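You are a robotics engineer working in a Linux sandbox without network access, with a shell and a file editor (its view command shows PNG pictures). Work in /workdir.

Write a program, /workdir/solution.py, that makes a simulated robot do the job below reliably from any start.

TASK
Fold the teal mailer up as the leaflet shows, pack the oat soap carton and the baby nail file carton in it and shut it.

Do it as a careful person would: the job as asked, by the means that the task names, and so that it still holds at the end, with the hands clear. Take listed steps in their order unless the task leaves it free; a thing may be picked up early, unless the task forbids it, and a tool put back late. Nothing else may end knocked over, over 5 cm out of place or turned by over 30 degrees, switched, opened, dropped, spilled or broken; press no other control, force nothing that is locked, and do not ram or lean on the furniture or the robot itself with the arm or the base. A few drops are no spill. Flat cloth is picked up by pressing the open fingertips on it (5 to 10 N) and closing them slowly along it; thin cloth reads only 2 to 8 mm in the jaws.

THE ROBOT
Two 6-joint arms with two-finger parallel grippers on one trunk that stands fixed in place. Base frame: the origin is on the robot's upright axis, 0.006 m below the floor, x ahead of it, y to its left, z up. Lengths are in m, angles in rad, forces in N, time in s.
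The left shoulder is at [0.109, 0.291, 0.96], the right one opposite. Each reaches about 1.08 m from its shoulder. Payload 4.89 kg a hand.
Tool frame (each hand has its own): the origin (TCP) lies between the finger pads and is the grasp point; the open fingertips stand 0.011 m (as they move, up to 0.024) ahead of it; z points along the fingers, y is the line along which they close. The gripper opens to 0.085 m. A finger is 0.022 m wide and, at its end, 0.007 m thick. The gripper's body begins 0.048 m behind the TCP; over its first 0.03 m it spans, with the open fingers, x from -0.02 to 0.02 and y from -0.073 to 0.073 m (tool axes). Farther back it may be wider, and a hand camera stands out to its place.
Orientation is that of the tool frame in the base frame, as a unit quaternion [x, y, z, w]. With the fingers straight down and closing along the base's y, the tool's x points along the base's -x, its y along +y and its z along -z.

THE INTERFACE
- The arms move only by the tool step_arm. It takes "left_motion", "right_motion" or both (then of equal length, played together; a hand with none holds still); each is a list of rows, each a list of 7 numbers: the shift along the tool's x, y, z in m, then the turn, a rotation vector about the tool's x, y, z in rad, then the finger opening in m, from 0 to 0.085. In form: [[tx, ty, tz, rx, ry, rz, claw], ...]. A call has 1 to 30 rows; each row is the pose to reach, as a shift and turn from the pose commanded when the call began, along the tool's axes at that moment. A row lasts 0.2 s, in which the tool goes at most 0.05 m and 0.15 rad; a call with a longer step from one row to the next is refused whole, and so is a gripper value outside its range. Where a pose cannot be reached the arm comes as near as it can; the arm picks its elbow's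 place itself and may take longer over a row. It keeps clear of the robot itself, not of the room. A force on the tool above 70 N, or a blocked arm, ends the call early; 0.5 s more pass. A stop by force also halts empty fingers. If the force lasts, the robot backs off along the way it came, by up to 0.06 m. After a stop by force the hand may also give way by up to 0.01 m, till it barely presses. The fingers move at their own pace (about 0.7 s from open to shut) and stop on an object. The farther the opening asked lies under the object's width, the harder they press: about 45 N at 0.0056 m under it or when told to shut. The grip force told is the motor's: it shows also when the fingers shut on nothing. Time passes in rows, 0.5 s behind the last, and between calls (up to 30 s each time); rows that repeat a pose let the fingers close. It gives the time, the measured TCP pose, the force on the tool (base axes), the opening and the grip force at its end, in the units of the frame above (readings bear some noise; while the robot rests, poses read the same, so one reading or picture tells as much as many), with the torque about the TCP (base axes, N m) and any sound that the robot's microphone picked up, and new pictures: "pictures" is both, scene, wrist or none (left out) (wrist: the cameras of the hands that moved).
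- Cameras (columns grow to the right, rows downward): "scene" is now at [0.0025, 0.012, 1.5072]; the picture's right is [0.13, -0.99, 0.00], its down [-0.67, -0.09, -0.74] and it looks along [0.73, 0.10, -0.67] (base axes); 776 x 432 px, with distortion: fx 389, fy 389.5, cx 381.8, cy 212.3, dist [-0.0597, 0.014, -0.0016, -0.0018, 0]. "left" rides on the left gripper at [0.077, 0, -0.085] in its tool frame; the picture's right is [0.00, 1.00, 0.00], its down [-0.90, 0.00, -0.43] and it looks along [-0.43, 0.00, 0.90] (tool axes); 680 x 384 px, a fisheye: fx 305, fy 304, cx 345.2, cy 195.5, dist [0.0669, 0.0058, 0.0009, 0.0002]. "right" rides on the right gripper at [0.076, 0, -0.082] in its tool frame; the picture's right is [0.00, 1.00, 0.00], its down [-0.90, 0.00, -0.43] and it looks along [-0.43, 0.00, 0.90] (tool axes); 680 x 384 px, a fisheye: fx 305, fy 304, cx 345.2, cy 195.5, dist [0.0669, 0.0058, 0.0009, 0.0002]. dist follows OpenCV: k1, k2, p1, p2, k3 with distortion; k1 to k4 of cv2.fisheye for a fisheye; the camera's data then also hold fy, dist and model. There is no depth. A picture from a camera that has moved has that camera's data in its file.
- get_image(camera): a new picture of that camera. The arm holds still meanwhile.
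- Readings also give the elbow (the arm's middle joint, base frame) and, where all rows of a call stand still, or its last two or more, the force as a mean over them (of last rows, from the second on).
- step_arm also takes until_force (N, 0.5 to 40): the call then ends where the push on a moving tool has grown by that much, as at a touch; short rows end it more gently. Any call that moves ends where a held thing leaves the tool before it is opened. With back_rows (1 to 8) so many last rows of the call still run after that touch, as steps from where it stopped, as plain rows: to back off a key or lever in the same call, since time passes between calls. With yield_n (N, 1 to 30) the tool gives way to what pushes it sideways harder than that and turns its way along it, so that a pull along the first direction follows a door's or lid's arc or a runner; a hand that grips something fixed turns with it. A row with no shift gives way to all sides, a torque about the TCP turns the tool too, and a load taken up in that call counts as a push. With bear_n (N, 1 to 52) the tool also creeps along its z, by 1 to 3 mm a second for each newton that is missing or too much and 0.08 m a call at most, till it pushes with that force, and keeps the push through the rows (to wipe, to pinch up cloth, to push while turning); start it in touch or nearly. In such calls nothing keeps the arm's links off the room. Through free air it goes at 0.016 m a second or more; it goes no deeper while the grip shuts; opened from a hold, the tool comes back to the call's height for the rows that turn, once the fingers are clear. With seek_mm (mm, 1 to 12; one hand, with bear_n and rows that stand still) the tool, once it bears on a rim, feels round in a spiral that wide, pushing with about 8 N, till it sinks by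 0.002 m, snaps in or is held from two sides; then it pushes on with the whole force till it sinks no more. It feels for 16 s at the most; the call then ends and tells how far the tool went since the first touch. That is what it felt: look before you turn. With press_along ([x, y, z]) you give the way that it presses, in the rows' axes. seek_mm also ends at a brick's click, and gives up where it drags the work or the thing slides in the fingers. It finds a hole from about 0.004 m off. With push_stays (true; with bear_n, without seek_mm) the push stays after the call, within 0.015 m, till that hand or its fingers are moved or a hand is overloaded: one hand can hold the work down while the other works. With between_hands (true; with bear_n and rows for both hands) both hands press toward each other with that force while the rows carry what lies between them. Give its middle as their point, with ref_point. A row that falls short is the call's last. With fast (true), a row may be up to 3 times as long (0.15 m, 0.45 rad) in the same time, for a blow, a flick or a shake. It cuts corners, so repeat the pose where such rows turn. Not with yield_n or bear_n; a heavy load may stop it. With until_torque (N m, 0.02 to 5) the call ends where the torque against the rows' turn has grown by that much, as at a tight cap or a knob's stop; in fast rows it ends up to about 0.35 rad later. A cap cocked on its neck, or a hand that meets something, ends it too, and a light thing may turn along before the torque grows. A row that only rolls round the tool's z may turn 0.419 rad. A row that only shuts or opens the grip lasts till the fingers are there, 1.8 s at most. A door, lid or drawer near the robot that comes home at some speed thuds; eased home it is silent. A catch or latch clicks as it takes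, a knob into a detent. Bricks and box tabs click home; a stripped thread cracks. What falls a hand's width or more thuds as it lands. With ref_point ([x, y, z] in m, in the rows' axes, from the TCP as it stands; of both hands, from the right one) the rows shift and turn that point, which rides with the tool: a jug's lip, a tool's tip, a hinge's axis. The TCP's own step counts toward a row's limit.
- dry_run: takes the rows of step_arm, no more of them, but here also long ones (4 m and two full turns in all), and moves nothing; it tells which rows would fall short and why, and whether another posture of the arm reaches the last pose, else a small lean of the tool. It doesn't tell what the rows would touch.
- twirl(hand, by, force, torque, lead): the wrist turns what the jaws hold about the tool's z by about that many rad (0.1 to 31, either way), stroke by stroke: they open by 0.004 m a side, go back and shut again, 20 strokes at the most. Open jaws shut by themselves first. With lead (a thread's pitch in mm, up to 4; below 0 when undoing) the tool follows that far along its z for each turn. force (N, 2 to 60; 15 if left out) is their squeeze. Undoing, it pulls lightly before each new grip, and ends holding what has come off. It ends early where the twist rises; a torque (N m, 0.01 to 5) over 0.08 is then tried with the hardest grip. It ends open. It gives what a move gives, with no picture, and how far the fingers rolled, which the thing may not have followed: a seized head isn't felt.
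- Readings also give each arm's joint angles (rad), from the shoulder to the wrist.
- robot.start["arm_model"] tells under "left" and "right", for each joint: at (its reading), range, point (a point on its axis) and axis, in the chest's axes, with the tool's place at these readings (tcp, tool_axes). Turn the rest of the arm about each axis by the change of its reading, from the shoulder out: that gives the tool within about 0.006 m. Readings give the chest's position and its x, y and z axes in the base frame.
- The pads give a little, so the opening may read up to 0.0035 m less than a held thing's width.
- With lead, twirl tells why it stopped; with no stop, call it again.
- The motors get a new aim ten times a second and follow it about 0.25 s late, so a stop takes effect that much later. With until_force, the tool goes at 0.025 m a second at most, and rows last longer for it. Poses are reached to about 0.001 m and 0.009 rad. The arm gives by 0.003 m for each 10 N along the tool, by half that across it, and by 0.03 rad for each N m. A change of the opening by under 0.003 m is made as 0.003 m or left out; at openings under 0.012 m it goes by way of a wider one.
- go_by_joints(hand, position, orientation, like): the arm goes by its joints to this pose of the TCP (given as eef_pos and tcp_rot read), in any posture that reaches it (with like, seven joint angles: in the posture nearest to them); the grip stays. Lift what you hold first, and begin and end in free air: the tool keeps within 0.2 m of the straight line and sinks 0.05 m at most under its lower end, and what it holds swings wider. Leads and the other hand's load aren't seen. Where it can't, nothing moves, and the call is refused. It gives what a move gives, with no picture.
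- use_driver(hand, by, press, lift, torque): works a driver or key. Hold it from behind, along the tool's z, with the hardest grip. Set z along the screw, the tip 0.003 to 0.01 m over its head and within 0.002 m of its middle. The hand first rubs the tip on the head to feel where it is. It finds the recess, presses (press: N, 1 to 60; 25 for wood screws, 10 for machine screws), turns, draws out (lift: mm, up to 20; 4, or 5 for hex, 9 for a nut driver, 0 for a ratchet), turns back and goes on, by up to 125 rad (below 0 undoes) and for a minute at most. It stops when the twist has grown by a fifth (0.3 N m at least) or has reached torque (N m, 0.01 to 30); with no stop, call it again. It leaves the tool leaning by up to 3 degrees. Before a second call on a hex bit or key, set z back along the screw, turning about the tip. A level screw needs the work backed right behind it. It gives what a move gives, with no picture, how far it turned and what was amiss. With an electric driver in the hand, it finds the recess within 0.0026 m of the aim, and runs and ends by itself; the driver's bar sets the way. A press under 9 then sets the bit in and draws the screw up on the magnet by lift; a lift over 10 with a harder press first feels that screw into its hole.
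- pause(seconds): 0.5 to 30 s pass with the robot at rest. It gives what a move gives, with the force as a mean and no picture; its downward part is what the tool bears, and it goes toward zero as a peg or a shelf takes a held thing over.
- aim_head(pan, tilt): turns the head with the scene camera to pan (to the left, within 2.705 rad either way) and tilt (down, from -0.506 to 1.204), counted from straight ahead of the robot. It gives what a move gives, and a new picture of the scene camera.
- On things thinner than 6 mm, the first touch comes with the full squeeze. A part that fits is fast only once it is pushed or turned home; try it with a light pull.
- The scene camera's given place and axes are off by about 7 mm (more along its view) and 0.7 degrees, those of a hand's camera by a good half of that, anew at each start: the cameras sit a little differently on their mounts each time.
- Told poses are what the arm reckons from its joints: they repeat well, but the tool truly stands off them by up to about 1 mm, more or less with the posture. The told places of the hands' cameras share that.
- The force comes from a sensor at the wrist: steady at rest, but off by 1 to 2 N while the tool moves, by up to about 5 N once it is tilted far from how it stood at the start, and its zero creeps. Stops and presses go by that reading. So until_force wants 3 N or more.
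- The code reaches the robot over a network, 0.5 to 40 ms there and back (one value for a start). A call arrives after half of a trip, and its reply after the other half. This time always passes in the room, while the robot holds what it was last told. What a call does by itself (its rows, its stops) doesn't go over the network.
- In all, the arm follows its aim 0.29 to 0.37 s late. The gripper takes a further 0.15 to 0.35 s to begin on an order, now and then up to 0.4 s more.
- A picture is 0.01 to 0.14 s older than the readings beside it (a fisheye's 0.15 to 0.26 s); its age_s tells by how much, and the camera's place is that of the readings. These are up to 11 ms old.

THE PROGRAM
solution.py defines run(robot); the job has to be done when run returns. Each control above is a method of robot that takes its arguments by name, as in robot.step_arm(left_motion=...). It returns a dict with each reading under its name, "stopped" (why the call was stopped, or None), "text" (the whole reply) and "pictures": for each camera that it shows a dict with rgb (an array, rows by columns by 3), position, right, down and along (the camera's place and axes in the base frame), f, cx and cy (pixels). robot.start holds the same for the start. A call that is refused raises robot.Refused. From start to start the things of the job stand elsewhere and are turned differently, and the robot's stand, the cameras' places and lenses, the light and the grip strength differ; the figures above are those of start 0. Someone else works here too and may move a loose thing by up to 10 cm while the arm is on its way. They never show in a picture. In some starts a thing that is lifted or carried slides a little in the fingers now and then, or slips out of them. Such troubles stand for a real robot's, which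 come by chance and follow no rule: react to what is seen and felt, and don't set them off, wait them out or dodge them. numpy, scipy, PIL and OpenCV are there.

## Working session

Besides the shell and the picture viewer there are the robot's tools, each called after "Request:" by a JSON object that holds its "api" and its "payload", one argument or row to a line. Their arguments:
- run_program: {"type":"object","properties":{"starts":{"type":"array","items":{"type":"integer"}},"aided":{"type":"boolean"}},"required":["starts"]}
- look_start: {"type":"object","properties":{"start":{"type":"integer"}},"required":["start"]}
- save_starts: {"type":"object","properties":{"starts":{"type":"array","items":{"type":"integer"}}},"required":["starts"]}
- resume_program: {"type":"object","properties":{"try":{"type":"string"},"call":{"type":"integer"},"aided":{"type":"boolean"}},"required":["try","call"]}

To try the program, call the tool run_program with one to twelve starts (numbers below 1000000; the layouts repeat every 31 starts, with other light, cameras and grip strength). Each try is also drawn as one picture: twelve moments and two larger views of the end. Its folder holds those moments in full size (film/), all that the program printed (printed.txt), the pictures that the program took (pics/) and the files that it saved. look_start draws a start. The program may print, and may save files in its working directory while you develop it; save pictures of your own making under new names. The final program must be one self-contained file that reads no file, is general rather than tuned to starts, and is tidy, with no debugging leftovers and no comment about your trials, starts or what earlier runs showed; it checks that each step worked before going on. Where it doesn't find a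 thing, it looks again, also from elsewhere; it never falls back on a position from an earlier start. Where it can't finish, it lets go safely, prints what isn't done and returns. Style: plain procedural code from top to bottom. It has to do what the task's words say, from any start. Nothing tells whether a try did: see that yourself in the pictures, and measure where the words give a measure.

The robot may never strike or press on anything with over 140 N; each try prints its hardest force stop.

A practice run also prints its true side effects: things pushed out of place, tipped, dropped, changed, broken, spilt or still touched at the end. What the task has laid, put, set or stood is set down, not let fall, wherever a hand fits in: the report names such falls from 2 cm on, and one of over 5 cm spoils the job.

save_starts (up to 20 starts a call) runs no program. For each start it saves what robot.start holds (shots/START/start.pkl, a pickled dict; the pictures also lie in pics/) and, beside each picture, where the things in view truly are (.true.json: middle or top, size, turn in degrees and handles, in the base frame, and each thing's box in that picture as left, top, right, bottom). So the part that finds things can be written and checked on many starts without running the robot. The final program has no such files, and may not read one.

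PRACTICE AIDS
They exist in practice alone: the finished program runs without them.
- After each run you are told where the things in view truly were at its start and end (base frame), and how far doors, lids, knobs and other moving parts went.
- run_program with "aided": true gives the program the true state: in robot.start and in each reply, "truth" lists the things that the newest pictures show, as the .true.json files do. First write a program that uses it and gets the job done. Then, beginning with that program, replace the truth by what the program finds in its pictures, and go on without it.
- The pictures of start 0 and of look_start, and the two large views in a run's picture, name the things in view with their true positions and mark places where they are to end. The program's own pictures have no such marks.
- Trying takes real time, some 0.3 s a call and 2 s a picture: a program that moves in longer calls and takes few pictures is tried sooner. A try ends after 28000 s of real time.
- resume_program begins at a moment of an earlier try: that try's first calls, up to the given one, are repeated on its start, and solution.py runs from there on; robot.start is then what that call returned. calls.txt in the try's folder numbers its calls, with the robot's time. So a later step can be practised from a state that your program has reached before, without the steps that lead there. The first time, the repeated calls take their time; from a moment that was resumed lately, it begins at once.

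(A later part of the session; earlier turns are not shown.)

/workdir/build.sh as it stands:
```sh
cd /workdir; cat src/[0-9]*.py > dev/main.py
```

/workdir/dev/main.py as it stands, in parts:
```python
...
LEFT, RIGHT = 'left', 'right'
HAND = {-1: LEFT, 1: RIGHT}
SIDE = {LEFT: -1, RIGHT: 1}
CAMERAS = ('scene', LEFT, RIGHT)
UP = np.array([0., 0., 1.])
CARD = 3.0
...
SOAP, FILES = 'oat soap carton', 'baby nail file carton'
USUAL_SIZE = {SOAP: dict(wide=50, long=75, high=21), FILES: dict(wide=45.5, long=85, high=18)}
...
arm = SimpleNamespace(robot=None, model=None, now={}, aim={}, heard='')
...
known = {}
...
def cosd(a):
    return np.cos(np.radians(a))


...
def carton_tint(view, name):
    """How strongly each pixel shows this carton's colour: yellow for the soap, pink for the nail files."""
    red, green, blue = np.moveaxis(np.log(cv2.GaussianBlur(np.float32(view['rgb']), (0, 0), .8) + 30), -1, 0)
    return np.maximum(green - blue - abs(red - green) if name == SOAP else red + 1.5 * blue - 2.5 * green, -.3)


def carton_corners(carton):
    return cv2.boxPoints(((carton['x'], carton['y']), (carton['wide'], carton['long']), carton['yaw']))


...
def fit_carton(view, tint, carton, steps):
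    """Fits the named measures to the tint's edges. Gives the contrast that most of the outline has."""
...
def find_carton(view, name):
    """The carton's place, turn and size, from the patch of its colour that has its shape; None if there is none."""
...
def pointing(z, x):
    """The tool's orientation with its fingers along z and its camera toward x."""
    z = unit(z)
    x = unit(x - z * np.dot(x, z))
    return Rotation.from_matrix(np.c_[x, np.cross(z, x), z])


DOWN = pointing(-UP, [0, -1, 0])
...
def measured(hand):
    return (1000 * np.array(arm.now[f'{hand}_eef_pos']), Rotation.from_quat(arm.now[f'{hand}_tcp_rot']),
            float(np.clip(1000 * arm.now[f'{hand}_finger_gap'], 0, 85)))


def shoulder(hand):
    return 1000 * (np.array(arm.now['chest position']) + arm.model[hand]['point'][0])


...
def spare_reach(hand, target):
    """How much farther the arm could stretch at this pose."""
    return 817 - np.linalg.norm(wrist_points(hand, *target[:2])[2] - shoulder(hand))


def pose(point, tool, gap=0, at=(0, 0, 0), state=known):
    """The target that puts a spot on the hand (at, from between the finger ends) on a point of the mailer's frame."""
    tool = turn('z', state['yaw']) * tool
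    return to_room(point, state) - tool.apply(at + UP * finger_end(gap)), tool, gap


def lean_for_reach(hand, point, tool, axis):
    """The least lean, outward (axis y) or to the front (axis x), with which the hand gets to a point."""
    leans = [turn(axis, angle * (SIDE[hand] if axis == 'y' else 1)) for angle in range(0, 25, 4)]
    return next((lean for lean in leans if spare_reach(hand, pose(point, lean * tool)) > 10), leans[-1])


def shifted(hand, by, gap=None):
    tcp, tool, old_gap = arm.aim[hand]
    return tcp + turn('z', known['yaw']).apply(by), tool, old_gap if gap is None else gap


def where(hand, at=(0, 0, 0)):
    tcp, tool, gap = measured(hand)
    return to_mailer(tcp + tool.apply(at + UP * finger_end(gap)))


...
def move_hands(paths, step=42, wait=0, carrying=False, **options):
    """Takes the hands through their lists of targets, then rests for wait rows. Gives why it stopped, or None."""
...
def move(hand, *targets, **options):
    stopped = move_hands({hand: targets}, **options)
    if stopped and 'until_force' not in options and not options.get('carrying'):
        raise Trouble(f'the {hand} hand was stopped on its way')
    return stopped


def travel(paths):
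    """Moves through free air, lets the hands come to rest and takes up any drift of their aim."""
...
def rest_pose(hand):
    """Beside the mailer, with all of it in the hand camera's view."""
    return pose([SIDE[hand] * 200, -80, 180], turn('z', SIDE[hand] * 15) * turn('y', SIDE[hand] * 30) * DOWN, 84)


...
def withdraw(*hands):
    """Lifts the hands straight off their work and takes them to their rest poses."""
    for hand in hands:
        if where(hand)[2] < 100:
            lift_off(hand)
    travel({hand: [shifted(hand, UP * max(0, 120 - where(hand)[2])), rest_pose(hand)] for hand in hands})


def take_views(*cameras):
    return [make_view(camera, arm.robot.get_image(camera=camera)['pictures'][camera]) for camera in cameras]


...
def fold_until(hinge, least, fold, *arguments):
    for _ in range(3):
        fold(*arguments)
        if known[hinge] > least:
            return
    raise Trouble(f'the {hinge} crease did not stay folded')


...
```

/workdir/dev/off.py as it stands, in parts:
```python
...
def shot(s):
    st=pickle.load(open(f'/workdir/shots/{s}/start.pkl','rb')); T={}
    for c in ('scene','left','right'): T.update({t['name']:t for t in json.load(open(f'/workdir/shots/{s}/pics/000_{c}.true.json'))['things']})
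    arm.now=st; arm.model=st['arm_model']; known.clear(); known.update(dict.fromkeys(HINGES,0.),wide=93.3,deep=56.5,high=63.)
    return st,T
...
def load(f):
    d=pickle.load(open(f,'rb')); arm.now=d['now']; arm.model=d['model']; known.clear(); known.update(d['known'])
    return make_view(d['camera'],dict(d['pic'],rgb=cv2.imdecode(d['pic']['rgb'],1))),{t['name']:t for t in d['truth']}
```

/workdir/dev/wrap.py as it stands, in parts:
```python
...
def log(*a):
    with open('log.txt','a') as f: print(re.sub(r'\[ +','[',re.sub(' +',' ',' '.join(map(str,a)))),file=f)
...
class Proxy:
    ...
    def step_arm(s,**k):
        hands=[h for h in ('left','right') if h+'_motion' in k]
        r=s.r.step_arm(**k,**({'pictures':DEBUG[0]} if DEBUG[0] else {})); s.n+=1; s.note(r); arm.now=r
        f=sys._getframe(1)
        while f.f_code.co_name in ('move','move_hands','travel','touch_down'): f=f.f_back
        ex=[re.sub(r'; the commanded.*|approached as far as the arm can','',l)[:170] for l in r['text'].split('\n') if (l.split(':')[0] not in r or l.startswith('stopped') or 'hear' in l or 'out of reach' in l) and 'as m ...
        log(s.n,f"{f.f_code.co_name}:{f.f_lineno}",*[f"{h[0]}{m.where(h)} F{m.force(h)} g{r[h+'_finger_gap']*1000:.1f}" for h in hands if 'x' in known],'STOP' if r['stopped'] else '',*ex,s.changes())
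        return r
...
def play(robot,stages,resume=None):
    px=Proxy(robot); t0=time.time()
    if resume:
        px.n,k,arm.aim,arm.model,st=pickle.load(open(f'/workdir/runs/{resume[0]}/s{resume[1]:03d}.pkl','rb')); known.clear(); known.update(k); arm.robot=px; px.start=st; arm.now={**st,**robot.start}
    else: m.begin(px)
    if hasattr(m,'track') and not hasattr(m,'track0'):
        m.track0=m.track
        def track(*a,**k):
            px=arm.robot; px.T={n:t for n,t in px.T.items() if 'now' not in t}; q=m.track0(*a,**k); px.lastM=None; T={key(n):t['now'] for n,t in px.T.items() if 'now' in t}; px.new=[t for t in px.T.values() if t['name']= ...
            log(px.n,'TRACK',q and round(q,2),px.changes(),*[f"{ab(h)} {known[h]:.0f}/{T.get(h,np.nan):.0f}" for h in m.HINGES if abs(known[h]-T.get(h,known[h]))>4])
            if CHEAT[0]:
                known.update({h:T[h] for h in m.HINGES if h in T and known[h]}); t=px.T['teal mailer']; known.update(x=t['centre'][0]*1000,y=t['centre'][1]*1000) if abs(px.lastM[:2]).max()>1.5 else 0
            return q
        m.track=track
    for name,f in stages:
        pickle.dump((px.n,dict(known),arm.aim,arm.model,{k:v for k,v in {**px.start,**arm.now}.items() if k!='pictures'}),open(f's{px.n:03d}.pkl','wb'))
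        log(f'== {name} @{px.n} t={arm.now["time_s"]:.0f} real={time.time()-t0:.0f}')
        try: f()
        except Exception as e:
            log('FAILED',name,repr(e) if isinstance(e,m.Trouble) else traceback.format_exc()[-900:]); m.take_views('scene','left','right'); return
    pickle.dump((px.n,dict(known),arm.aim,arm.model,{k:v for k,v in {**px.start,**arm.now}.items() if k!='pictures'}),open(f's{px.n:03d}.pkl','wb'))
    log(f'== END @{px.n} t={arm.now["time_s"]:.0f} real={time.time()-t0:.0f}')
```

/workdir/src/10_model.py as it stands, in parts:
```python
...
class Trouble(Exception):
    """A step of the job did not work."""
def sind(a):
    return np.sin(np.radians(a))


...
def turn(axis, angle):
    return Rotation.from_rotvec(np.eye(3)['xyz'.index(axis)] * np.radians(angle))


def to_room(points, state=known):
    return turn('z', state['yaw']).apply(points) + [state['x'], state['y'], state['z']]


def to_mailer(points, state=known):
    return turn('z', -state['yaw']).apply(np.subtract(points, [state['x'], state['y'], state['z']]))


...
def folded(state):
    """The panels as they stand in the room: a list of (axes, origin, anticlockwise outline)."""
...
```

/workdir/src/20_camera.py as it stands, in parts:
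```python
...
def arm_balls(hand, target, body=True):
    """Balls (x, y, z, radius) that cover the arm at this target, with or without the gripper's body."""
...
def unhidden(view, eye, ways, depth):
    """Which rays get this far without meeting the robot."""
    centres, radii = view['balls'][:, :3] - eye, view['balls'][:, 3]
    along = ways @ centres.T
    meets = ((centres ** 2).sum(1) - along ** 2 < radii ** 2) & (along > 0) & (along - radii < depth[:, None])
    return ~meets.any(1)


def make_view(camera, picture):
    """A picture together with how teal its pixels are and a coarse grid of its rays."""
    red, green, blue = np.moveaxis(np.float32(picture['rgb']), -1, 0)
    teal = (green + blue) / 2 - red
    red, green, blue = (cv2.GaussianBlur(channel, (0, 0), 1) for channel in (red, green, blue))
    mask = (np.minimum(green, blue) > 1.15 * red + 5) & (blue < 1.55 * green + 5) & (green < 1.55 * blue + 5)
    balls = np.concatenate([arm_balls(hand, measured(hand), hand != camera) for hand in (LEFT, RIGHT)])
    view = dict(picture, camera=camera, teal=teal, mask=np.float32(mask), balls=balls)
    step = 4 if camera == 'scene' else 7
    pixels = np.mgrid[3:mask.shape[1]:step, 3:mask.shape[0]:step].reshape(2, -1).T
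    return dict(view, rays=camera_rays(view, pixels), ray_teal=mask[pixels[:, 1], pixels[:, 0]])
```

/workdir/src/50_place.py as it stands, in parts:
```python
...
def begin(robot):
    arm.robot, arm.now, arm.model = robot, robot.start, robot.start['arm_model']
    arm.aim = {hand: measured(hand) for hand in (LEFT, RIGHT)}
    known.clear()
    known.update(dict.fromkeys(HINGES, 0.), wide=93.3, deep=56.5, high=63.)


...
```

```bash
cd /workdir && cat > src/70_pack.py <<'E'
# ---------------------------------------------------------------- packing the cartons

def foot_of(carton):
    return to_mailer([carton[key] for key in 'xyz'])


def laid_at(carton, point):
    """The same carton with its foot on a point of the mailer's frame and its length along Y."""
    return dict(carton, yaw=known['yaw'], **dict(zip('xyz', to_room(point))))


def berth(name, carton, s):
    """The carton's place on this side of the mailer's floor, a finger's thickness from the other one."""
    return np.array([s * (54 + carton['wide'] / 2 - USUAL_SIZE[name]['wide']), 2, CARD])


def on_carton(carton, lean, gap, back=0):
    """The fingers either side of the carton, or so far short of it; near a side wall they lean away from that."""
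    x, y, _ = foot_of(carton)
    roll = -np.sign(x) * np.clip(1.1 * (abs(x) + carton['wide'] / 2 - 48), 0, 25) * (abs(x) < 85 and abs(y) < 55)
    point = [0, 8 * sind(lean), 3 + 11 * sind(lean) + carton['wide'] / 2 * sind(abs(roll))]
    return *pose(point, turn('y', roll) * turn('x', lean) * DOWN, carton['wide'], (0, 0, back), carton)[:2], gap


def lies_packed(carton):
    """Whether the carton is inside, clear of where the lid's wings and tuck flap go."""
    x, y, _ = to_mailer(np.c_[carton_corners(carton), [0] * 4]).T
    return abs(x).max() < known['wide'] - 15 and 6 - known['deep'] < y.min() and y.max() < known['deep']


def toward_shoulder(hand, point):
    """The heading with which a hand at this point has its camera toward its shoulder."""
    x, y, _ = to_mailer(shoulder(hand)) - point
    return np.degrees(np.arctan2(x, -y))


def look_inside(hand):
    tool = lean_for_reach(hand, [0, 20, 125], DOWN, 'y') * DOWN
    travel({hand: [shifted(hand, UP * max(0, 110 - where(hand)[2])), pose([0, 20, 10], tool, 84, (0, 0, 115))]})
    return take_views(hand)[0]


def look_for(name):
    """Looks for a carton from the head, then on the tray, between the tray and the mailer, and in the mailer."""
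    carton = find_carton(*take_views('scene'), name)
    for point in (to_mailer([*known['tray'].mean(0), known['z']]), np.array([220, 40, 0]), None):
        if carton:
            break
        if point is None:
            carton = find_carton(look_inside(LEFT), name)
        else:
            travel({RIGHT: [pose(point, turn('z', toward_shoulder(RIGHT, point)) * turn('x', 25) * DOWN, 84, (0, 0, 170))]})
            carton = find_carton(*take_views(RIGHT), name)
        withdraw(LEFT, RIGHT)
    if not carton:
        raise Trouble(f'the {name} was not found')
    return carton


def lid_clearance(hand, target):
    rims = np.concatenate([np.linspace(a, b, 5) @ axes.T[:2] + origin for axes, origin, outline in folded(known)
                           for a, b in zip(outline, np.roll(outline, 1, 0))])
    balls = arm_balls(hand, target)[:34]
    return (np.linalg.norm(rims[rims[:, 2] > known['z'] + 75, None] - balls[:, :3], axis=2) - balls[:, 3]).min()


def choose_grasp(name, carton, s):
    """The hand, the carton turned to its better end, and the lean for both taking it and setting it down; or None."""
    grasps = []
    for hand in (RIGHT, LEFT):
        for more in (0, 180):
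            heading = (carton['yaw'] + more - known['yaw'] + 180) % 360 - 180
            turned = dict(carton, yaw=known['yaw'] + heading)
            for lean in range(0, 31, 6):
                targets = [on_carton(dict(place, z=place['z'] + up), lean, 70) for place, up in (
                    (turned, 0), (turned, 40), (laid_at(carton, berth(name, carton, s)), 75))]
                if abs(heading) < 125 and min(spare_reach(hand, target) for target in targets) > 8:
                    tight = max(0, -min(lid_clearance(hand, target) for target in targets[:2]))
                    grasps.append((lean + abs(heading) / 6 + 15 * (hand == LEFT) + 2 * tight, tight, hand, turned, lean))
    return next((grasp[2:] for grasp in sorted(grasps, key=lambda grasp: grasp[0]) if grasp[1] < 20), None)


def draw_nearer(name, carton):
    """Hooks two leaning fingers behind a carton that is too far off to grasp, and slides it along the tray."""
    lean, toward = 36, known['yaw'] + toward_shoulder(RIGHT, foot_of(carton))

    def hook(pulled, back):
        quarters = round((toward - carton['yaw']) / 90)
        point = [0, carton['wide' if quarters % 2 else 'long'] / 2 + 20 - pulled, 12]
        return pose(point, turn('x', lean) * DOWN, 30, (0, 0, back), dict(carton, yaw=carton['yaw'] + 90 * quarters))

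    travel({RIGHT: [(*hook(30, 130)[:2], 84)]})
    carton = find_carton(*take_views(RIGHT), name)
    if carton:
        tcp, tool, gap = hook(-6, 0)
        travel({RIGHT: [hook(-6, 60), (tcp + 22 * UP, tool, gap)]})
        if not move(RIGHT, hook(-6, 0), until_force=5):
            move(RIGHT, hook(85, 0), until_force=6)
        travel({RIGHT: [shifted(RIGHT, 40 * UP)]})


def reach_round(hand, name, carton, lean):
    """Brings the open fingers down either side of the carton, looking on the way. Gives the carton as last seen."""
    for back, tolerance in ((130, 60), (55, 12), (0, 6)):
        target = on_carton(carton, lean, carton['wide'] + 22, back)
        if back:
            travel({hand: [target]})
        elif move(hand, target, until_force=5, wait=2):
            return None
        seen = find_carton(*take_views(hand), name)
        if not seen or np.linalg.norm(foot_of(seen) - foot_of(carton)) > tolerance:
            return None
        carton = dict(seen, yaw=carton['yaw'] + (seen['yaw'] - carton['yaw'] + 90) % 180 - 90)
    return carton


def grip_lightly(hand, carton, lean):
    """Jaws sent well under a carton's width crush it, so each stroke ends just a hair tighter. Gives the opening."""
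    gap = carton['wide'] + 3.5
    while gap > carton['wide'] - 3:
        move(hand, *[on_carton(carton, lean, gap + 7)] * 2, on_carton(carton, lean, gap), wait=3)
        squeeze = arm.now[f'{hand}_finger_force']
        if squeeze > 1.8:
            return gap
        gap -= .15 if squeeze > .5 else .35
    return None


def slid_by(hand, name, carton):
    """How far the held carton is from where it should be, or None if it has left the fingers."""
    view, = take_views(hand)
    seen = dict(carton)
    contrast = fit_carton(view, carton_tint(view, name), seen, dict(x=4, y=4, z=4))
    slide = foot_of(seen) - foot_of(carton)
    return slide if contrast > .02 and slide[2] > -carton['high'] else None


def carry_in(hand, name, carton, lean, gap, s):
    """Carries the carton low over the table, lifts it over the wall and sets it down. Tells whether it got there."""
    goal, over = berth(name, carton, s), known['high'] + 12
    stops = [dict(carton, z=carton['z'] + 33), laid_at(carton, [200, 0, 36])] if abs(foot_of(carton)[0]) > 85 else []
    if stops:
        if move(hand, *[on_carton(stop, lean, gap) for stop in stops], step=25, wait=2, carrying=True):
            return False
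        track([HAND[-SIDE[hand]], 'scene'])
        slide = slid_by(hand, name, stops[-1])
        if slide is None and arm.now[f'{hand}_finger_force'] < .7:
            return False
        goal[1] -= 0 if slide is None else np.clip(slide[1], -12, 12)
        stops = [laid_at(carton, point) for point in ([145, 0, over], [*goal[:2], over], [*goal[:2], over - 5])]
        if move(hand, *[on_carton(stop, lean, gap) for stop in stops], step=25, carrying=True):
            return False
    move(hand, *[on_carton(laid_at(carton, goal + z * UP), lean, gap) for z in (3, -1.5)], until_force=4, carrying=True)
    if where(hand)[2] < 30:
        return True
    stops = [laid_at(carton, point) for point in ([*goal[:2], over], [180, 0, over], [180, 0, 0])]
    move(hand, *[on_carton(stop, lean, gap) for stop in stops], step=15, carrying=True)
    return False


def pack_carton(name, s):
    for _ in range(8):
        carton = look_for(name)
        if lies_packed(carton):
            return
        hand, carton, lean = choose_grasp(name, carton, s) or (RIGHT, draw_nearer(name, carton), 0)
        carton = carton and reach_round(hand, name, carton, lean)
        gap = carton and grip_lightly(hand, carton, lean)
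        arrived = gap and carry_in(hand, name, carton, lean, gap, s)
        if carton:
            tcp, tool, gap = shifted(hand, 0 * UP, carton['wide'] + 9)
            travel({hand: [(tcp, tool, gap)] * 3 + [(tcp + tool.apply(-30 * UP), tool, gap)]})
        carton = arrived and find_carton(look_inside(hand), name)
        withdraw(hand)
        if carton and lies_packed(carton):
            return
    raise Trouble(f'the {name} could not be packed')


def pack_cartons():
    """Packs the carton that is easier to reach first, on the side of the floor that is farther from the tray."""
    far = {name: np.linalg.norm(foot_of(look_for(name)) - to_mailer(shoulder(RIGHT))) for name in (SOAP, FILES)}
    for name, s in zip(sorted(far, key=far.get), (-1, 1)):
        known['packed'].append(s)
        pack_carton(name, s)


E
python3 - <<'E'
p='/workdir/src/20_camera.py'; s=open(p).read()
s=s.replace("""    balls = np.concatenate([arm_balls(hand, measured(hand), hand != camera) for hand in (LEFT, RIGHT)])
""","""    balls = np.vstack([arm_balls(hand, measured(hand), hand != camera) for hand in (LEFT, RIGHT)]
                      + [[*to_room([s * 30, y, 10]), 33] for s in known['packed'] for y in (-20, 20)])
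""").replace('without meeting the robot.','without meeting the robot or a packed carton.')
open(p,'w').write(s)
p='/workdir/src/50_place.py'; s=open(p).read()
s=s.replace("wide=93.3, deep=56.5, high=63.)","wide=93.3, deep=56.5, high=63., packed=[])")
open(p,'w').write(s)
p='/workdir/dev/off.py'; s=open(p).read()
s=s.replace("high=63.)","high=63.,packed=[])").replace("known.update(d['known'])","known.update({'packed':[],**d['known']})")
open(p,'w').write(s)
p='/workdir/dev/wrap.py'; s=open(p).read()
s=s.replace("known.clear(); known.update(k);","known.clear(); known.update({'packed':[],**k});")
s=s.replace("""g{r[h+'_finger_gap']*1000:.1f}" for h""","""g{r[h+'_finger_gap']*1000:.1f}/{r[h+'_finger_force']}" for h""")
s=s.replace("        m.track=track\n","""        m.track=track
        fc,sb=m.find_carton,m.slid_by
        def find(v,n):
            c=fc(v,n); t=arm.robot.T.get(n)
            log('FIND',v['camera'],n[:4],c and m.foot_of(c)[:2],c and 'w%.1f'%c['wide'],c and t and np.r_[c['x']-t['centre'][0]*1000,c['y']-t['centre'][1]*1000,(c['yaw']-t['yaw']+90)%180-90,c['wide']-t['size'][0]*1000,c['long']-t['size'][1]*1000]); return c
        def slid(*a): r=sb(*a); log('SLID',r); return r
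        m.find_carton,m.slid_by=find,slid
""")
open(p,'w').write(s)
s=open('/workdir/t3.py').read()
s=s[:s.index("    o=f")]+'''    known.update({f'{hd} {p}':90 for hd in SIDE for p in ('outer','top','inner','front ear','back ear')},front=88,back=88,lid=-32)
    o=f"{s}"; C={}
    for n in (SOAP,FILES):
        if n in T: t=T[n]; C[n]=dict(x=t['centre'][0]*1000,y=t['centre'][1]*1000,z=known['z']+3,yaw=t['yaw'],**dict(zip(('wide','long','high'),np.array(t['size'])*1000)))
    for n,side in zip(sorted(C,key=lambda n:np.linalg.norm(foot_of(C[n])-to_mailer(shoulder(RIGHT)))),(-1,1)):
        c=C[n]; g=choose_grasp(n,c,side); o+=f' | {n[:4]} {foot_of(c)[:2]}'
        if not g:
            q=round((known['yaw']+toward_shoulder(RIGHT,foot_of(c))-c['yaw'])/90); st=dict(c,yaw=c['yaw']+90*q)
            P=pose([0,c['wide' if q%2 else 'long']/2+26,12],turn('x',36)*DOWN,30,state=st); o+=f" DRAW q{q%2} {spare_reach(RIGHT,P):.0f} cl {lid_clearance(RIGHT,P):.0f}"
            c=dict(c,**dict(zip('xyz',to_room([0,-85,0],st)))); g=choose_grasp(n,c,side)
        if g: o+=f" {g[0]} h{g[1]['yaw']-known['yaw']:.0f} l{g[2]} cl {lid_clearance(g[0],on_carton(g[1],g[2],70)):.0f}"
    print(o)
'''
open('/workdir/t5.py','w').write(s)
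E
sh build.sh; python3 t5.py; python3 -c "
from dev.off import *
st,T=shot(0); print(st['arm_model']['right']['range'])"
```

```text
0 | baby [266.5 151.1] left h-68 l12 cl -4 | oat  [229.3 244.1] DRAW q1 -2 cl 89 left h-68 l12 cl -0
1 | baby [450.4  57.2] right h7 l0 cl 240 | oat  [538.7  68. ] right h7 l0 cl 327
2 | oat  [485.   24.1] right h56 l0 cl 306 | baby [536.5  99.4] right h56 l0 cl 350
3 | oat  [285.8  88.4] right h40 l0 cl 94 | baby [362.9 153.4] right h40 l0 cl 166
4 | baby [339.1 103. ] right h-44 l0 cl 112 | oat  [273.4 167. ] right h-44 l0 cl 38
5 | oat  [291.9 103.1] right h38 l0 cl 94 | baby [364.6 160.8] right h38 l0 cl 167
6 | oat  [415.5 -31.6] right h52 l0 cl 256 | baby [471.3  42.9] right h52 l0 cl 290
7 | baby [431.9 129.2] right h-18 l0 cl 227 | oat  [341.6 158.6] right h-18 l0 cl 141
8 | oat  [394.4 179.2] right h-44 l0 cl 160 | baby [320.1 250.4] right h-44 l18 cl 85
9 | oat  [413.   41.1] right h72 l0 cl 233 | baby [445.1 135.4] right h72 l0 cl 262
10 | baby [401.  123.6] right h-2 l6 cl 190 | oat  [297.1 128.2] right h-2 l12 cl 87
11 | oat  [475.7  -9.2] right h89 l0 cl 305 | baby [477.9  84.5] right h89 l0 cl 293
12 | oat  [440.2  50.9] right h-14 l0 cl 230 | baby [344.9  74.3] right h-14 l0 cl 134
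13 | baby [240.6 186.4] left h60 l0 cl 4 | oat  [286.1 265.1] DRAW q0 -29 cl 147 right h60 l12 cl 201
14 | oat  [384.4  53.4] right h-71 l0 cl 140 | baby [351.6 147.1] right h-71 l0 cl 96
15 | oat  [421.6 180.6] right h14 l0 cl 221 | baby [324.1 155.5] right h14 l0 cl 122
16 | baby [314.1 136.1] right h41 l0 cl 116 | oat  [386.3 198.5] right h41 l0 cl 198
17 | oat  [350.7 175.3] right h-62 l0 cl 103 | baby [307.5 256.9] right h-62 l0 cl 107
18 | oat  [286.8 131.5] right h-61 l0 cl 36 | baby [240.5 216. ] left h-61 l6 cl -8
19 | baby [427.7   8.9] right h-40 l0 cl 231 | oat  [351.6  71.4] right h-40 l0 cl 142
20 | baby [427.1  92.8] right h4 l0 cl 214 | oat  [334.7  87.5] right h4 l0 cl 122
21 | oat  [365.6  -4. ] right h52 l0 cl 199 | baby [421.6  66.2] right h52 l0 cl 238
22 | oat  [403.3  15.4] right h40 l0 cl 229 | baby [470.9  72.6] right h40 l0 cl 277
23 | baby [472.8 148.8] right h-16 l0 cl 270 | oat  [383.9 173.5] right h-16 l0 cl 184
24 | oat  [334.1  66. ] right h58 l0 cl 151 | baby [383.9 146.2] right h58 l0 cl 199
25 | baby [350.9  75.2] right h-90 l0 cl 91 | oat  [350.3 172.7] right h-90 l0 cl 105
26 | oat  [318.6  85.9] right h13 l0 cl 108 | baby [417.8 109.4] right h13 l0 cl 206
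27 | oat  [256.3 194.6] right h4 l30 cl 71 | baby [164.6 187.4] right h4 l30 cl -11
28 | oat  [336.1 152.1] right h83 l0 cl 157 | baby [348.2 244.4] DRAW q1 49 cl 144 right h83 l0 cl 161
29 | oat  [364.2 151.3] right h46 l0 cl 170 | baby [426.7 216.8] right h46 l0 cl 244
30 | baby [257.8 132.2] left h44 l0 cl 38 | oat  [324.4 195. ] left h44 l0 cl 55
[[-2.96706, 2.96706], [-1.65806, 1.95477], [0.0, 0.0], [0.03491, 2.86234], [-1.15192, 4.76475], [-2.96706, 2.96706], [-3.05433, 3.05433]]
```

```bash
cd /workdir && python3 - <<'E'
p='/workdir/src/70_pack.py'; s=open(p).read()
a=s.index('def draw_nearer'); b=s.index('def reach_round')
s=s[:a]+'''def behind_carton(carton, drawn, back=0):
    """The right hand's fingers, leaning toward its shoulder, against the top edge of the carton's far side."""
    toward = known['yaw'] + toward_shoulder(RIGHT, foot_of(carton))
    skew = (toward - carton['yaw']) % 180 - 90
    half, skew = (carton['wide'] / 2, skew) if abs(skew) < 60 else (carton['long'] / 2, skew - 90 * np.sign(skew))
    tool = turn('x', 40) * turn('y', skew / 2.4) * DOWN
    return pose([0, half + 20 - drawn, 14], tool, 22, (0, 0, back), dict(carton, yaw=toward - skew))


def draw_nearer(name, carton):
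    """Slides a carton that is too far off to be grasped toward the robot."""
    travel({RIGHT: [(*behind_carton(carton, 30, 130)[:2], 84)]})
    carton = find_carton(*take_views(RIGHT), name)
    if carton:
        travel({RIGHT: [behind_carton(carton, -6, 60), behind_carton(carton, -6, 30)]})
        move(RIGHT, behind_carton(carton, -6), behind_carton(carton, 85), until_force=6)
        travel({RIGHT: [shifted(RIGHT, 40 * UP)]})


'''+s[b:]
s=s.replace("""        hand, carton, lean = choose_grasp(name, carton, s) or (RIGHT, draw_nearer(name, carton), 0)
        carton = carton and reach_round(hand, name, carton, lean)
""","""        grasp = choose_grasp(name, carton, s)
        if not grasp:
            draw_nearer(name, carton)
            withdraw(RIGHT)
            continue
        hand, carton, lean = grasp
        carton = reach_round(hand, name, carton, lean)
""")
open(p,'w').write(s)
p='/workdir/t5.py'; s=open(p).read()
a=s.index("            q=round"); b=s.index("        if g: o+=")
s=s[:a]+'''            P=behind_carton(c,-6); o+=f" DRAW {spare_reach(RIGHT,P):.0f} cl {lid_clearance(RIGHT,behind_carton(c,85)):.0f}"
            d=behind_carton(c,85)[0]-behind_carton(c,0)[0]; c=dict(c,x=c['x']+d[0],y=c['y']+d[1]); g=choose_grasp(n,c,side)
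'''+s[b:]
open(p,'w').write(s)
E
sh build.sh; python3 t5.py | grep DRAW
cat > solution.py <<'E'
import sys; sys.path.insert(0,'/workdir/dev')
from wrap import *
from main import *
def run(robot):
    play(robot,[('pack',pack_cartons)],('044_start30',224))
E
head -3 runs/044_start30/calls.txt; tail -2 runs/044_start30/calls.txt
```

```text
0 | baby [266.5 151.1] left h-68 l12 cl -4 | oat  [229.3 244.1] DRAW 8 cl 70 left h-68 l12 cl -0
13 | baby [240.6 186.4] left h60 l0 cl 4 | oat  [286.1 265.1] DRAW 24 cl 73 right h60 l18 cl 89
28 | oat  [336.1 152.1] right h83 l0 cl 157 | baby [348.2 244.4] DRAW 66 cl 144 right h83 l0 cl 161
1 3.6 s step_arm
2 3.6 s get_image
3 10.8 s step_arm
223 397.9 s get_image
224 397.9 s get_image
```

```bash
cd /workdir && cat > src/80_lid.py <<'E'
# ---------------------------------------------------------------- shutting the lid

def lid_opening():
    return 180 - known['back'] - known['lid']


def on_lid(opening, point):
    """A point of the lid's own frame (y from its hinge along it, z to its inner side), with the lid so far open."""
    return [0, known['deep'] + 1, known['high'] + 1.5] + turn('x', 180 - opening).apply(point)


def on_wing(s, opening, wing, slant, gap=0, back=0):
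    """The pads on both faces of a wing; the fingers come from its outer edge, at this slant to its hinge."""
    bent, out = turn('y', -s * wing), np.array([s * sind(slant), cosd(slant), 0])
    point = [s * (known['wide'] - 11.6), 0, 0] + bent.apply([s * 30, 62, 0] + back * out)
    return pose(on_lid(opening, point), turn('x', 180 - opening) * bent * pointing(-out, [s, 0, 0]), gap)


def pinch_wing(s, slant):
    hand = HAND[s]
    for _ in range(3):
        travel({hand: [on_wing(s, lid_opening(), known[f'{hand} wing'], slant, 56, 75)]})
        track([hand, 'scene'], f'{hand} wing')
        stance = s, lid_opening(), known[f'{hand} wing'], slant
        move(hand, on_wing(*stance, 56, 60), *[on_wing(*stance, gap) for gap in (56, 40, 24, 12, 0)], step=20, wait=3)
        if 1 < measured(hand)[2] < 6:
            return
        travel({hand: [on_wing(*stance, 56)] * 2})
    raise Trouble(f'the {hand} wing could not be pinched')


def fold_tuck_flap(opening):
    """Bends the tuck flap well past square with the left hand's shut fingers."""
    tool = turn('y', -15) * DOWN

    def against(a, clear=0):
        point = [50, 2 * known['deep'] - 3.1, 0] + turn('x', a).apply([0, 42, -1.5 - clear])
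        return pose(on_lid(opening, point), tool, 0, (11 * np.clip(3 * cosd(a + 90 - opening), -1, 1), 7, 0))

    travel({LEFT: [pose([-120, 60, 270], tool), pose([45, 90, 260], tool), against(0, 12)]})
    move(LEFT, *[against(a) for a in np.linspace(0, 125, 15)], wait=18)
    travel({LEFT: [against(a) for a in np.linspace(125, 60, 6)] + [against(60, 30), pose([-150, 60, 250], tool, 56)]})
    known.update({'lid': 180 - opening - known['back'], 'tuck': 70, 'right wing': 94})
    track([LEFT, 'scene'], 'tuck')


def fold_lid_flaps():
    """Folds the tuck flap and both wings, and lowers the lid by its wings until they are inside the side walls."""
    track(CAMERAS, 'lid', 'left wing', 'right wing')
    pinch_wing(1, 72)
    move(RIGHT, *[on_wing(1, *angles, 72) for angles in np.linspace((lid_opening(), known['right wing']), (88, 94), 12)])
    fold_until('tuck', 55, fold_tuck_flap, 88)
    move(RIGHT, *[on_wing(1, opening, 94, 72) for opening in np.linspace(88, 105, 4)])
    known['lid'] -= 17
    pinch_wing(-1, 38)
    move(LEFT, *[on_wing(-1, 105, wing, 38) for wing in np.linspace(known['left wing'], 94, 10)])
    move(RIGHT, *[on_wing(1, 105, 94, 72, 14)] * 2, on_wing(1, 105, 94, 38, 14), on_wing(1, 105, 94, 38), wait=3)
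    if move_hands({hand: [on_wing(s, opening, 94, 38) for opening in np.linspace(105, 54, 14)] for s, hand in HAND.items()}):
        raise Trouble('the wings did not go into the mailer')


def push_lid_home():
    """The left hand takes the lid's front edge in the fork of its fingers, steers the tuck flap in and presses the lid."""
    length = 2 * known['deep'] - 3.1

    def on_top(opening, lean, gap, back=0):
        tool = turn('x', lean) * turn('y', -20) * pointing(-UP, [-1, 0, 0])
        return pose(on_lid(opening, [-20, length - 32, -1.5]), tool, gap, (11, gap / 2, back))

    def fork(opening, tuck, back=0):
        _, y, z = turn('x', 180 - opening).apply([0, 32, 1.5] + turn('x', tuck).apply([0, 36, -1.5]))
        return on_top(opening, np.degrees(np.arctan2(-z, -y)), np.hypot(y, z), back)

    def let_wing_go(s):
        return [on_wing(s, 54, 94, 38, 20)] * 2 + [on_wing(s, 54, 94, 38, 20, 70), rest_pose(HAND[s])]

    travel({LEFT: let_wing_go(-1) + [fork(54, known['tuck'], 60), fork(54, known['tuck'], 25)]})
    move(LEFT, fork(54, known['tuck']), step=8)
    travel({RIGHT: let_wing_go(1)})
    for stage in ((52, 80), (49, 92), (44, 105), (37, 118), (29, 118), (22, 116)):
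        move(LEFT, fork(*stage), step=5, wait=1)
    move(LEFT, *[on_top(*stage) for stage in ((22, 30, 44), (21, 20, 50), (19, 10, 56), (15, 0, 60), (10, -6, 60))], step=8)
    for opening in (4, 0, -3, -6, -9):
        move(LEFT, on_top(opening, -6, 60), step=4, wait=1)
    move(LEFT, arm.aim[LEFT], wait=20)
    withdraw(LEFT)
    known.update({'lid': 178 - known['back'], 'tuck': 90, 'left wing': 90, 'right wing': 90})
    track(CAMERAS, 'lid')


E
sh build.sh
cat > solution.py <<'E'
import sys; sys.path.insert(0,'/workdir/dev')
from wrap import *
from main import *
def run(robot):
    play(robot,[('pack',pack_cartons),('flaps',fold_lid_flaps),('home',push_lid_home)],('044_start30',224))
E
```

```text
(no output)
```

Request:
{"api": "resume_program", "payload": {
  "try": "044_start30",
  "call": 224,
  "aided": true
}}

```text
start 30: the program ran to its end; ended at 651 s after 248 calls; force stops 0; side effects: none; picture: runs/047_start30/film.png
truly, at the start (base frame, m): teal mailer middle [0.729, 0.426, 0.733], turned -107.0 degrees; oat soap carton middle [0.897, 0.058, 0.746], turned 140.0 degrees; teal mailer inside top [0.733, 0.425, 0.735], turned -107.0 degrees; baby nail file carton middle [0.827, 0.117, 0.744], turned 140.0 degrees; teal mailer right front ear middle [0.612, 0.343, 0.733], turned to -0.0 degrees (shut 90.0, open 0.0); teal mailer front wall middle [0.645, 0.453, 0.733], turned to -0.0 degrees (shut 90.0, open 0.0); teal mailer right outer wall middle [0.692, 0.307, 0.733], turned to 0.0 degrees (shut 90.0, open 0.0); teal mailer right wall top middle [0.681, 0.274, 0.733], turned to -0.0 degrees (shut 90.0, open 0.0); teal mailer right inner wall middle [0.671, 0.241, 0.733], turned to -0.0 degrees (shut 90.0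, open 0.0); teal mailer left front ear middle [0.68, 0.562, 0.733], turned to -0.0 degrees (shut 90.0, open 0.0); gift tray middle [0.862, 0.087, 0.736], turned 140.0 degrees
truly, at the end (base frame, m): teal mailer middle [0.671, 0.353, 0.733], turned -84.0 degrees; oat soap carton middle [0.897, 0.058, 0.746], turned 140.0 degrees; teal mailer inside top [0.675, 0.353, 0.735], turned -84.0 degrees; baby nail file carton middle [0.827, 0.117, 0.744], turned 140.0 degrees; teal mailer right wall top middle [0.68, 0.263, 0.797], turned to 80.6 degrees (shut 90.0, open 0.0); teal mailer left wall top middle [0.662, 0.443, 0.796], turned to 85.1 degrees (shut 90.0, open 0.0); teal mailer left lid wing middle [0.74, 0.463, 0.848], turned to 28.4 degrees (shut 90.0, open 0.0); teal mailer right outer wall middle [0.68, 0.26, 0.765], turned to 89.6 degrees (shut 90.0, open 0.0); teal mailer left outer wall middle [0.661, 0.446, 0.765], turned to 89.6 degrees (shut 90.0, open 0.0); teal mailer right lid wing middle [0.769, 0.257, 0.842], turned to 0.0 degrees (shut 90.0, open 0.0); teal mailer right inner wall middle [0.679, 0.267, 0.766], turned to 98.6 degrees (shut 90.0, open 0.0); teal mailer left inner wall middle [0.662, 0.439, 0.766], turned to 94.2 degrees (shut 90.0, open 0.0); teal mailer front wall middle [0.614, 0.347, 0.764], turned to 88.7 degrees (shut 90.0, open 0.0); teal mailer lid middle [0.759, 0.362, 0.842], turned to -32.5 degrees (shut 90.0, open 0.0); teal mailer back wall middle [0.728, 0.359, 0.765], turned to 88.6 degrees (shut 90.0, open 0.0); teal mailer tuck flap middle [0.805, 0.366, 0.91], turned to 0.0 degrees (shut 90.0, open 0.0)
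truly, parts that move: teal mailer right front ear turns from 90 (shut) to 0 (open) degrees: -0 at the start, -0 to 90.1 on the way, 89.5 at the end; teal mailer front wall turns from 90 (shut) to 0 (open) degrees: -0 at the start, -0 to 91.4 on the way, 88.7 at the end; teal mailer right outer wall turns from 90 (shut) to 0 (open) degrees: 0 at the start, 0 to 90.5 on the way, 89.6 at the end; teal mailer right wall top turns from 90 (shut) to 0 (open) degrees: -0 at the start, -0.3 to 81.8 on the way, 80.6 at the end; teal mailer right inner wall turns from 90 (shut) to 0 (open) degrees: -0 at the start, -0 to 138.5 on the way, 98.6 at the end; teal mailer left front ear turns from 90 (shut) to 0 (open) degrees: -0 at the start, -0 to 90.3 on the way, 89.5 at the end; teal mailer right back ear turns from 90 (shut) to 0 (open) degrees: 81.2 at the start, 79.6 to 90.1 on the way, 89.5 at the end; teal mailer back wall turns from 90 (shut) to 0 (open) degrees: 62.8 at the start, 62.8 to 90.9 on the way, 88.6 at the end
```

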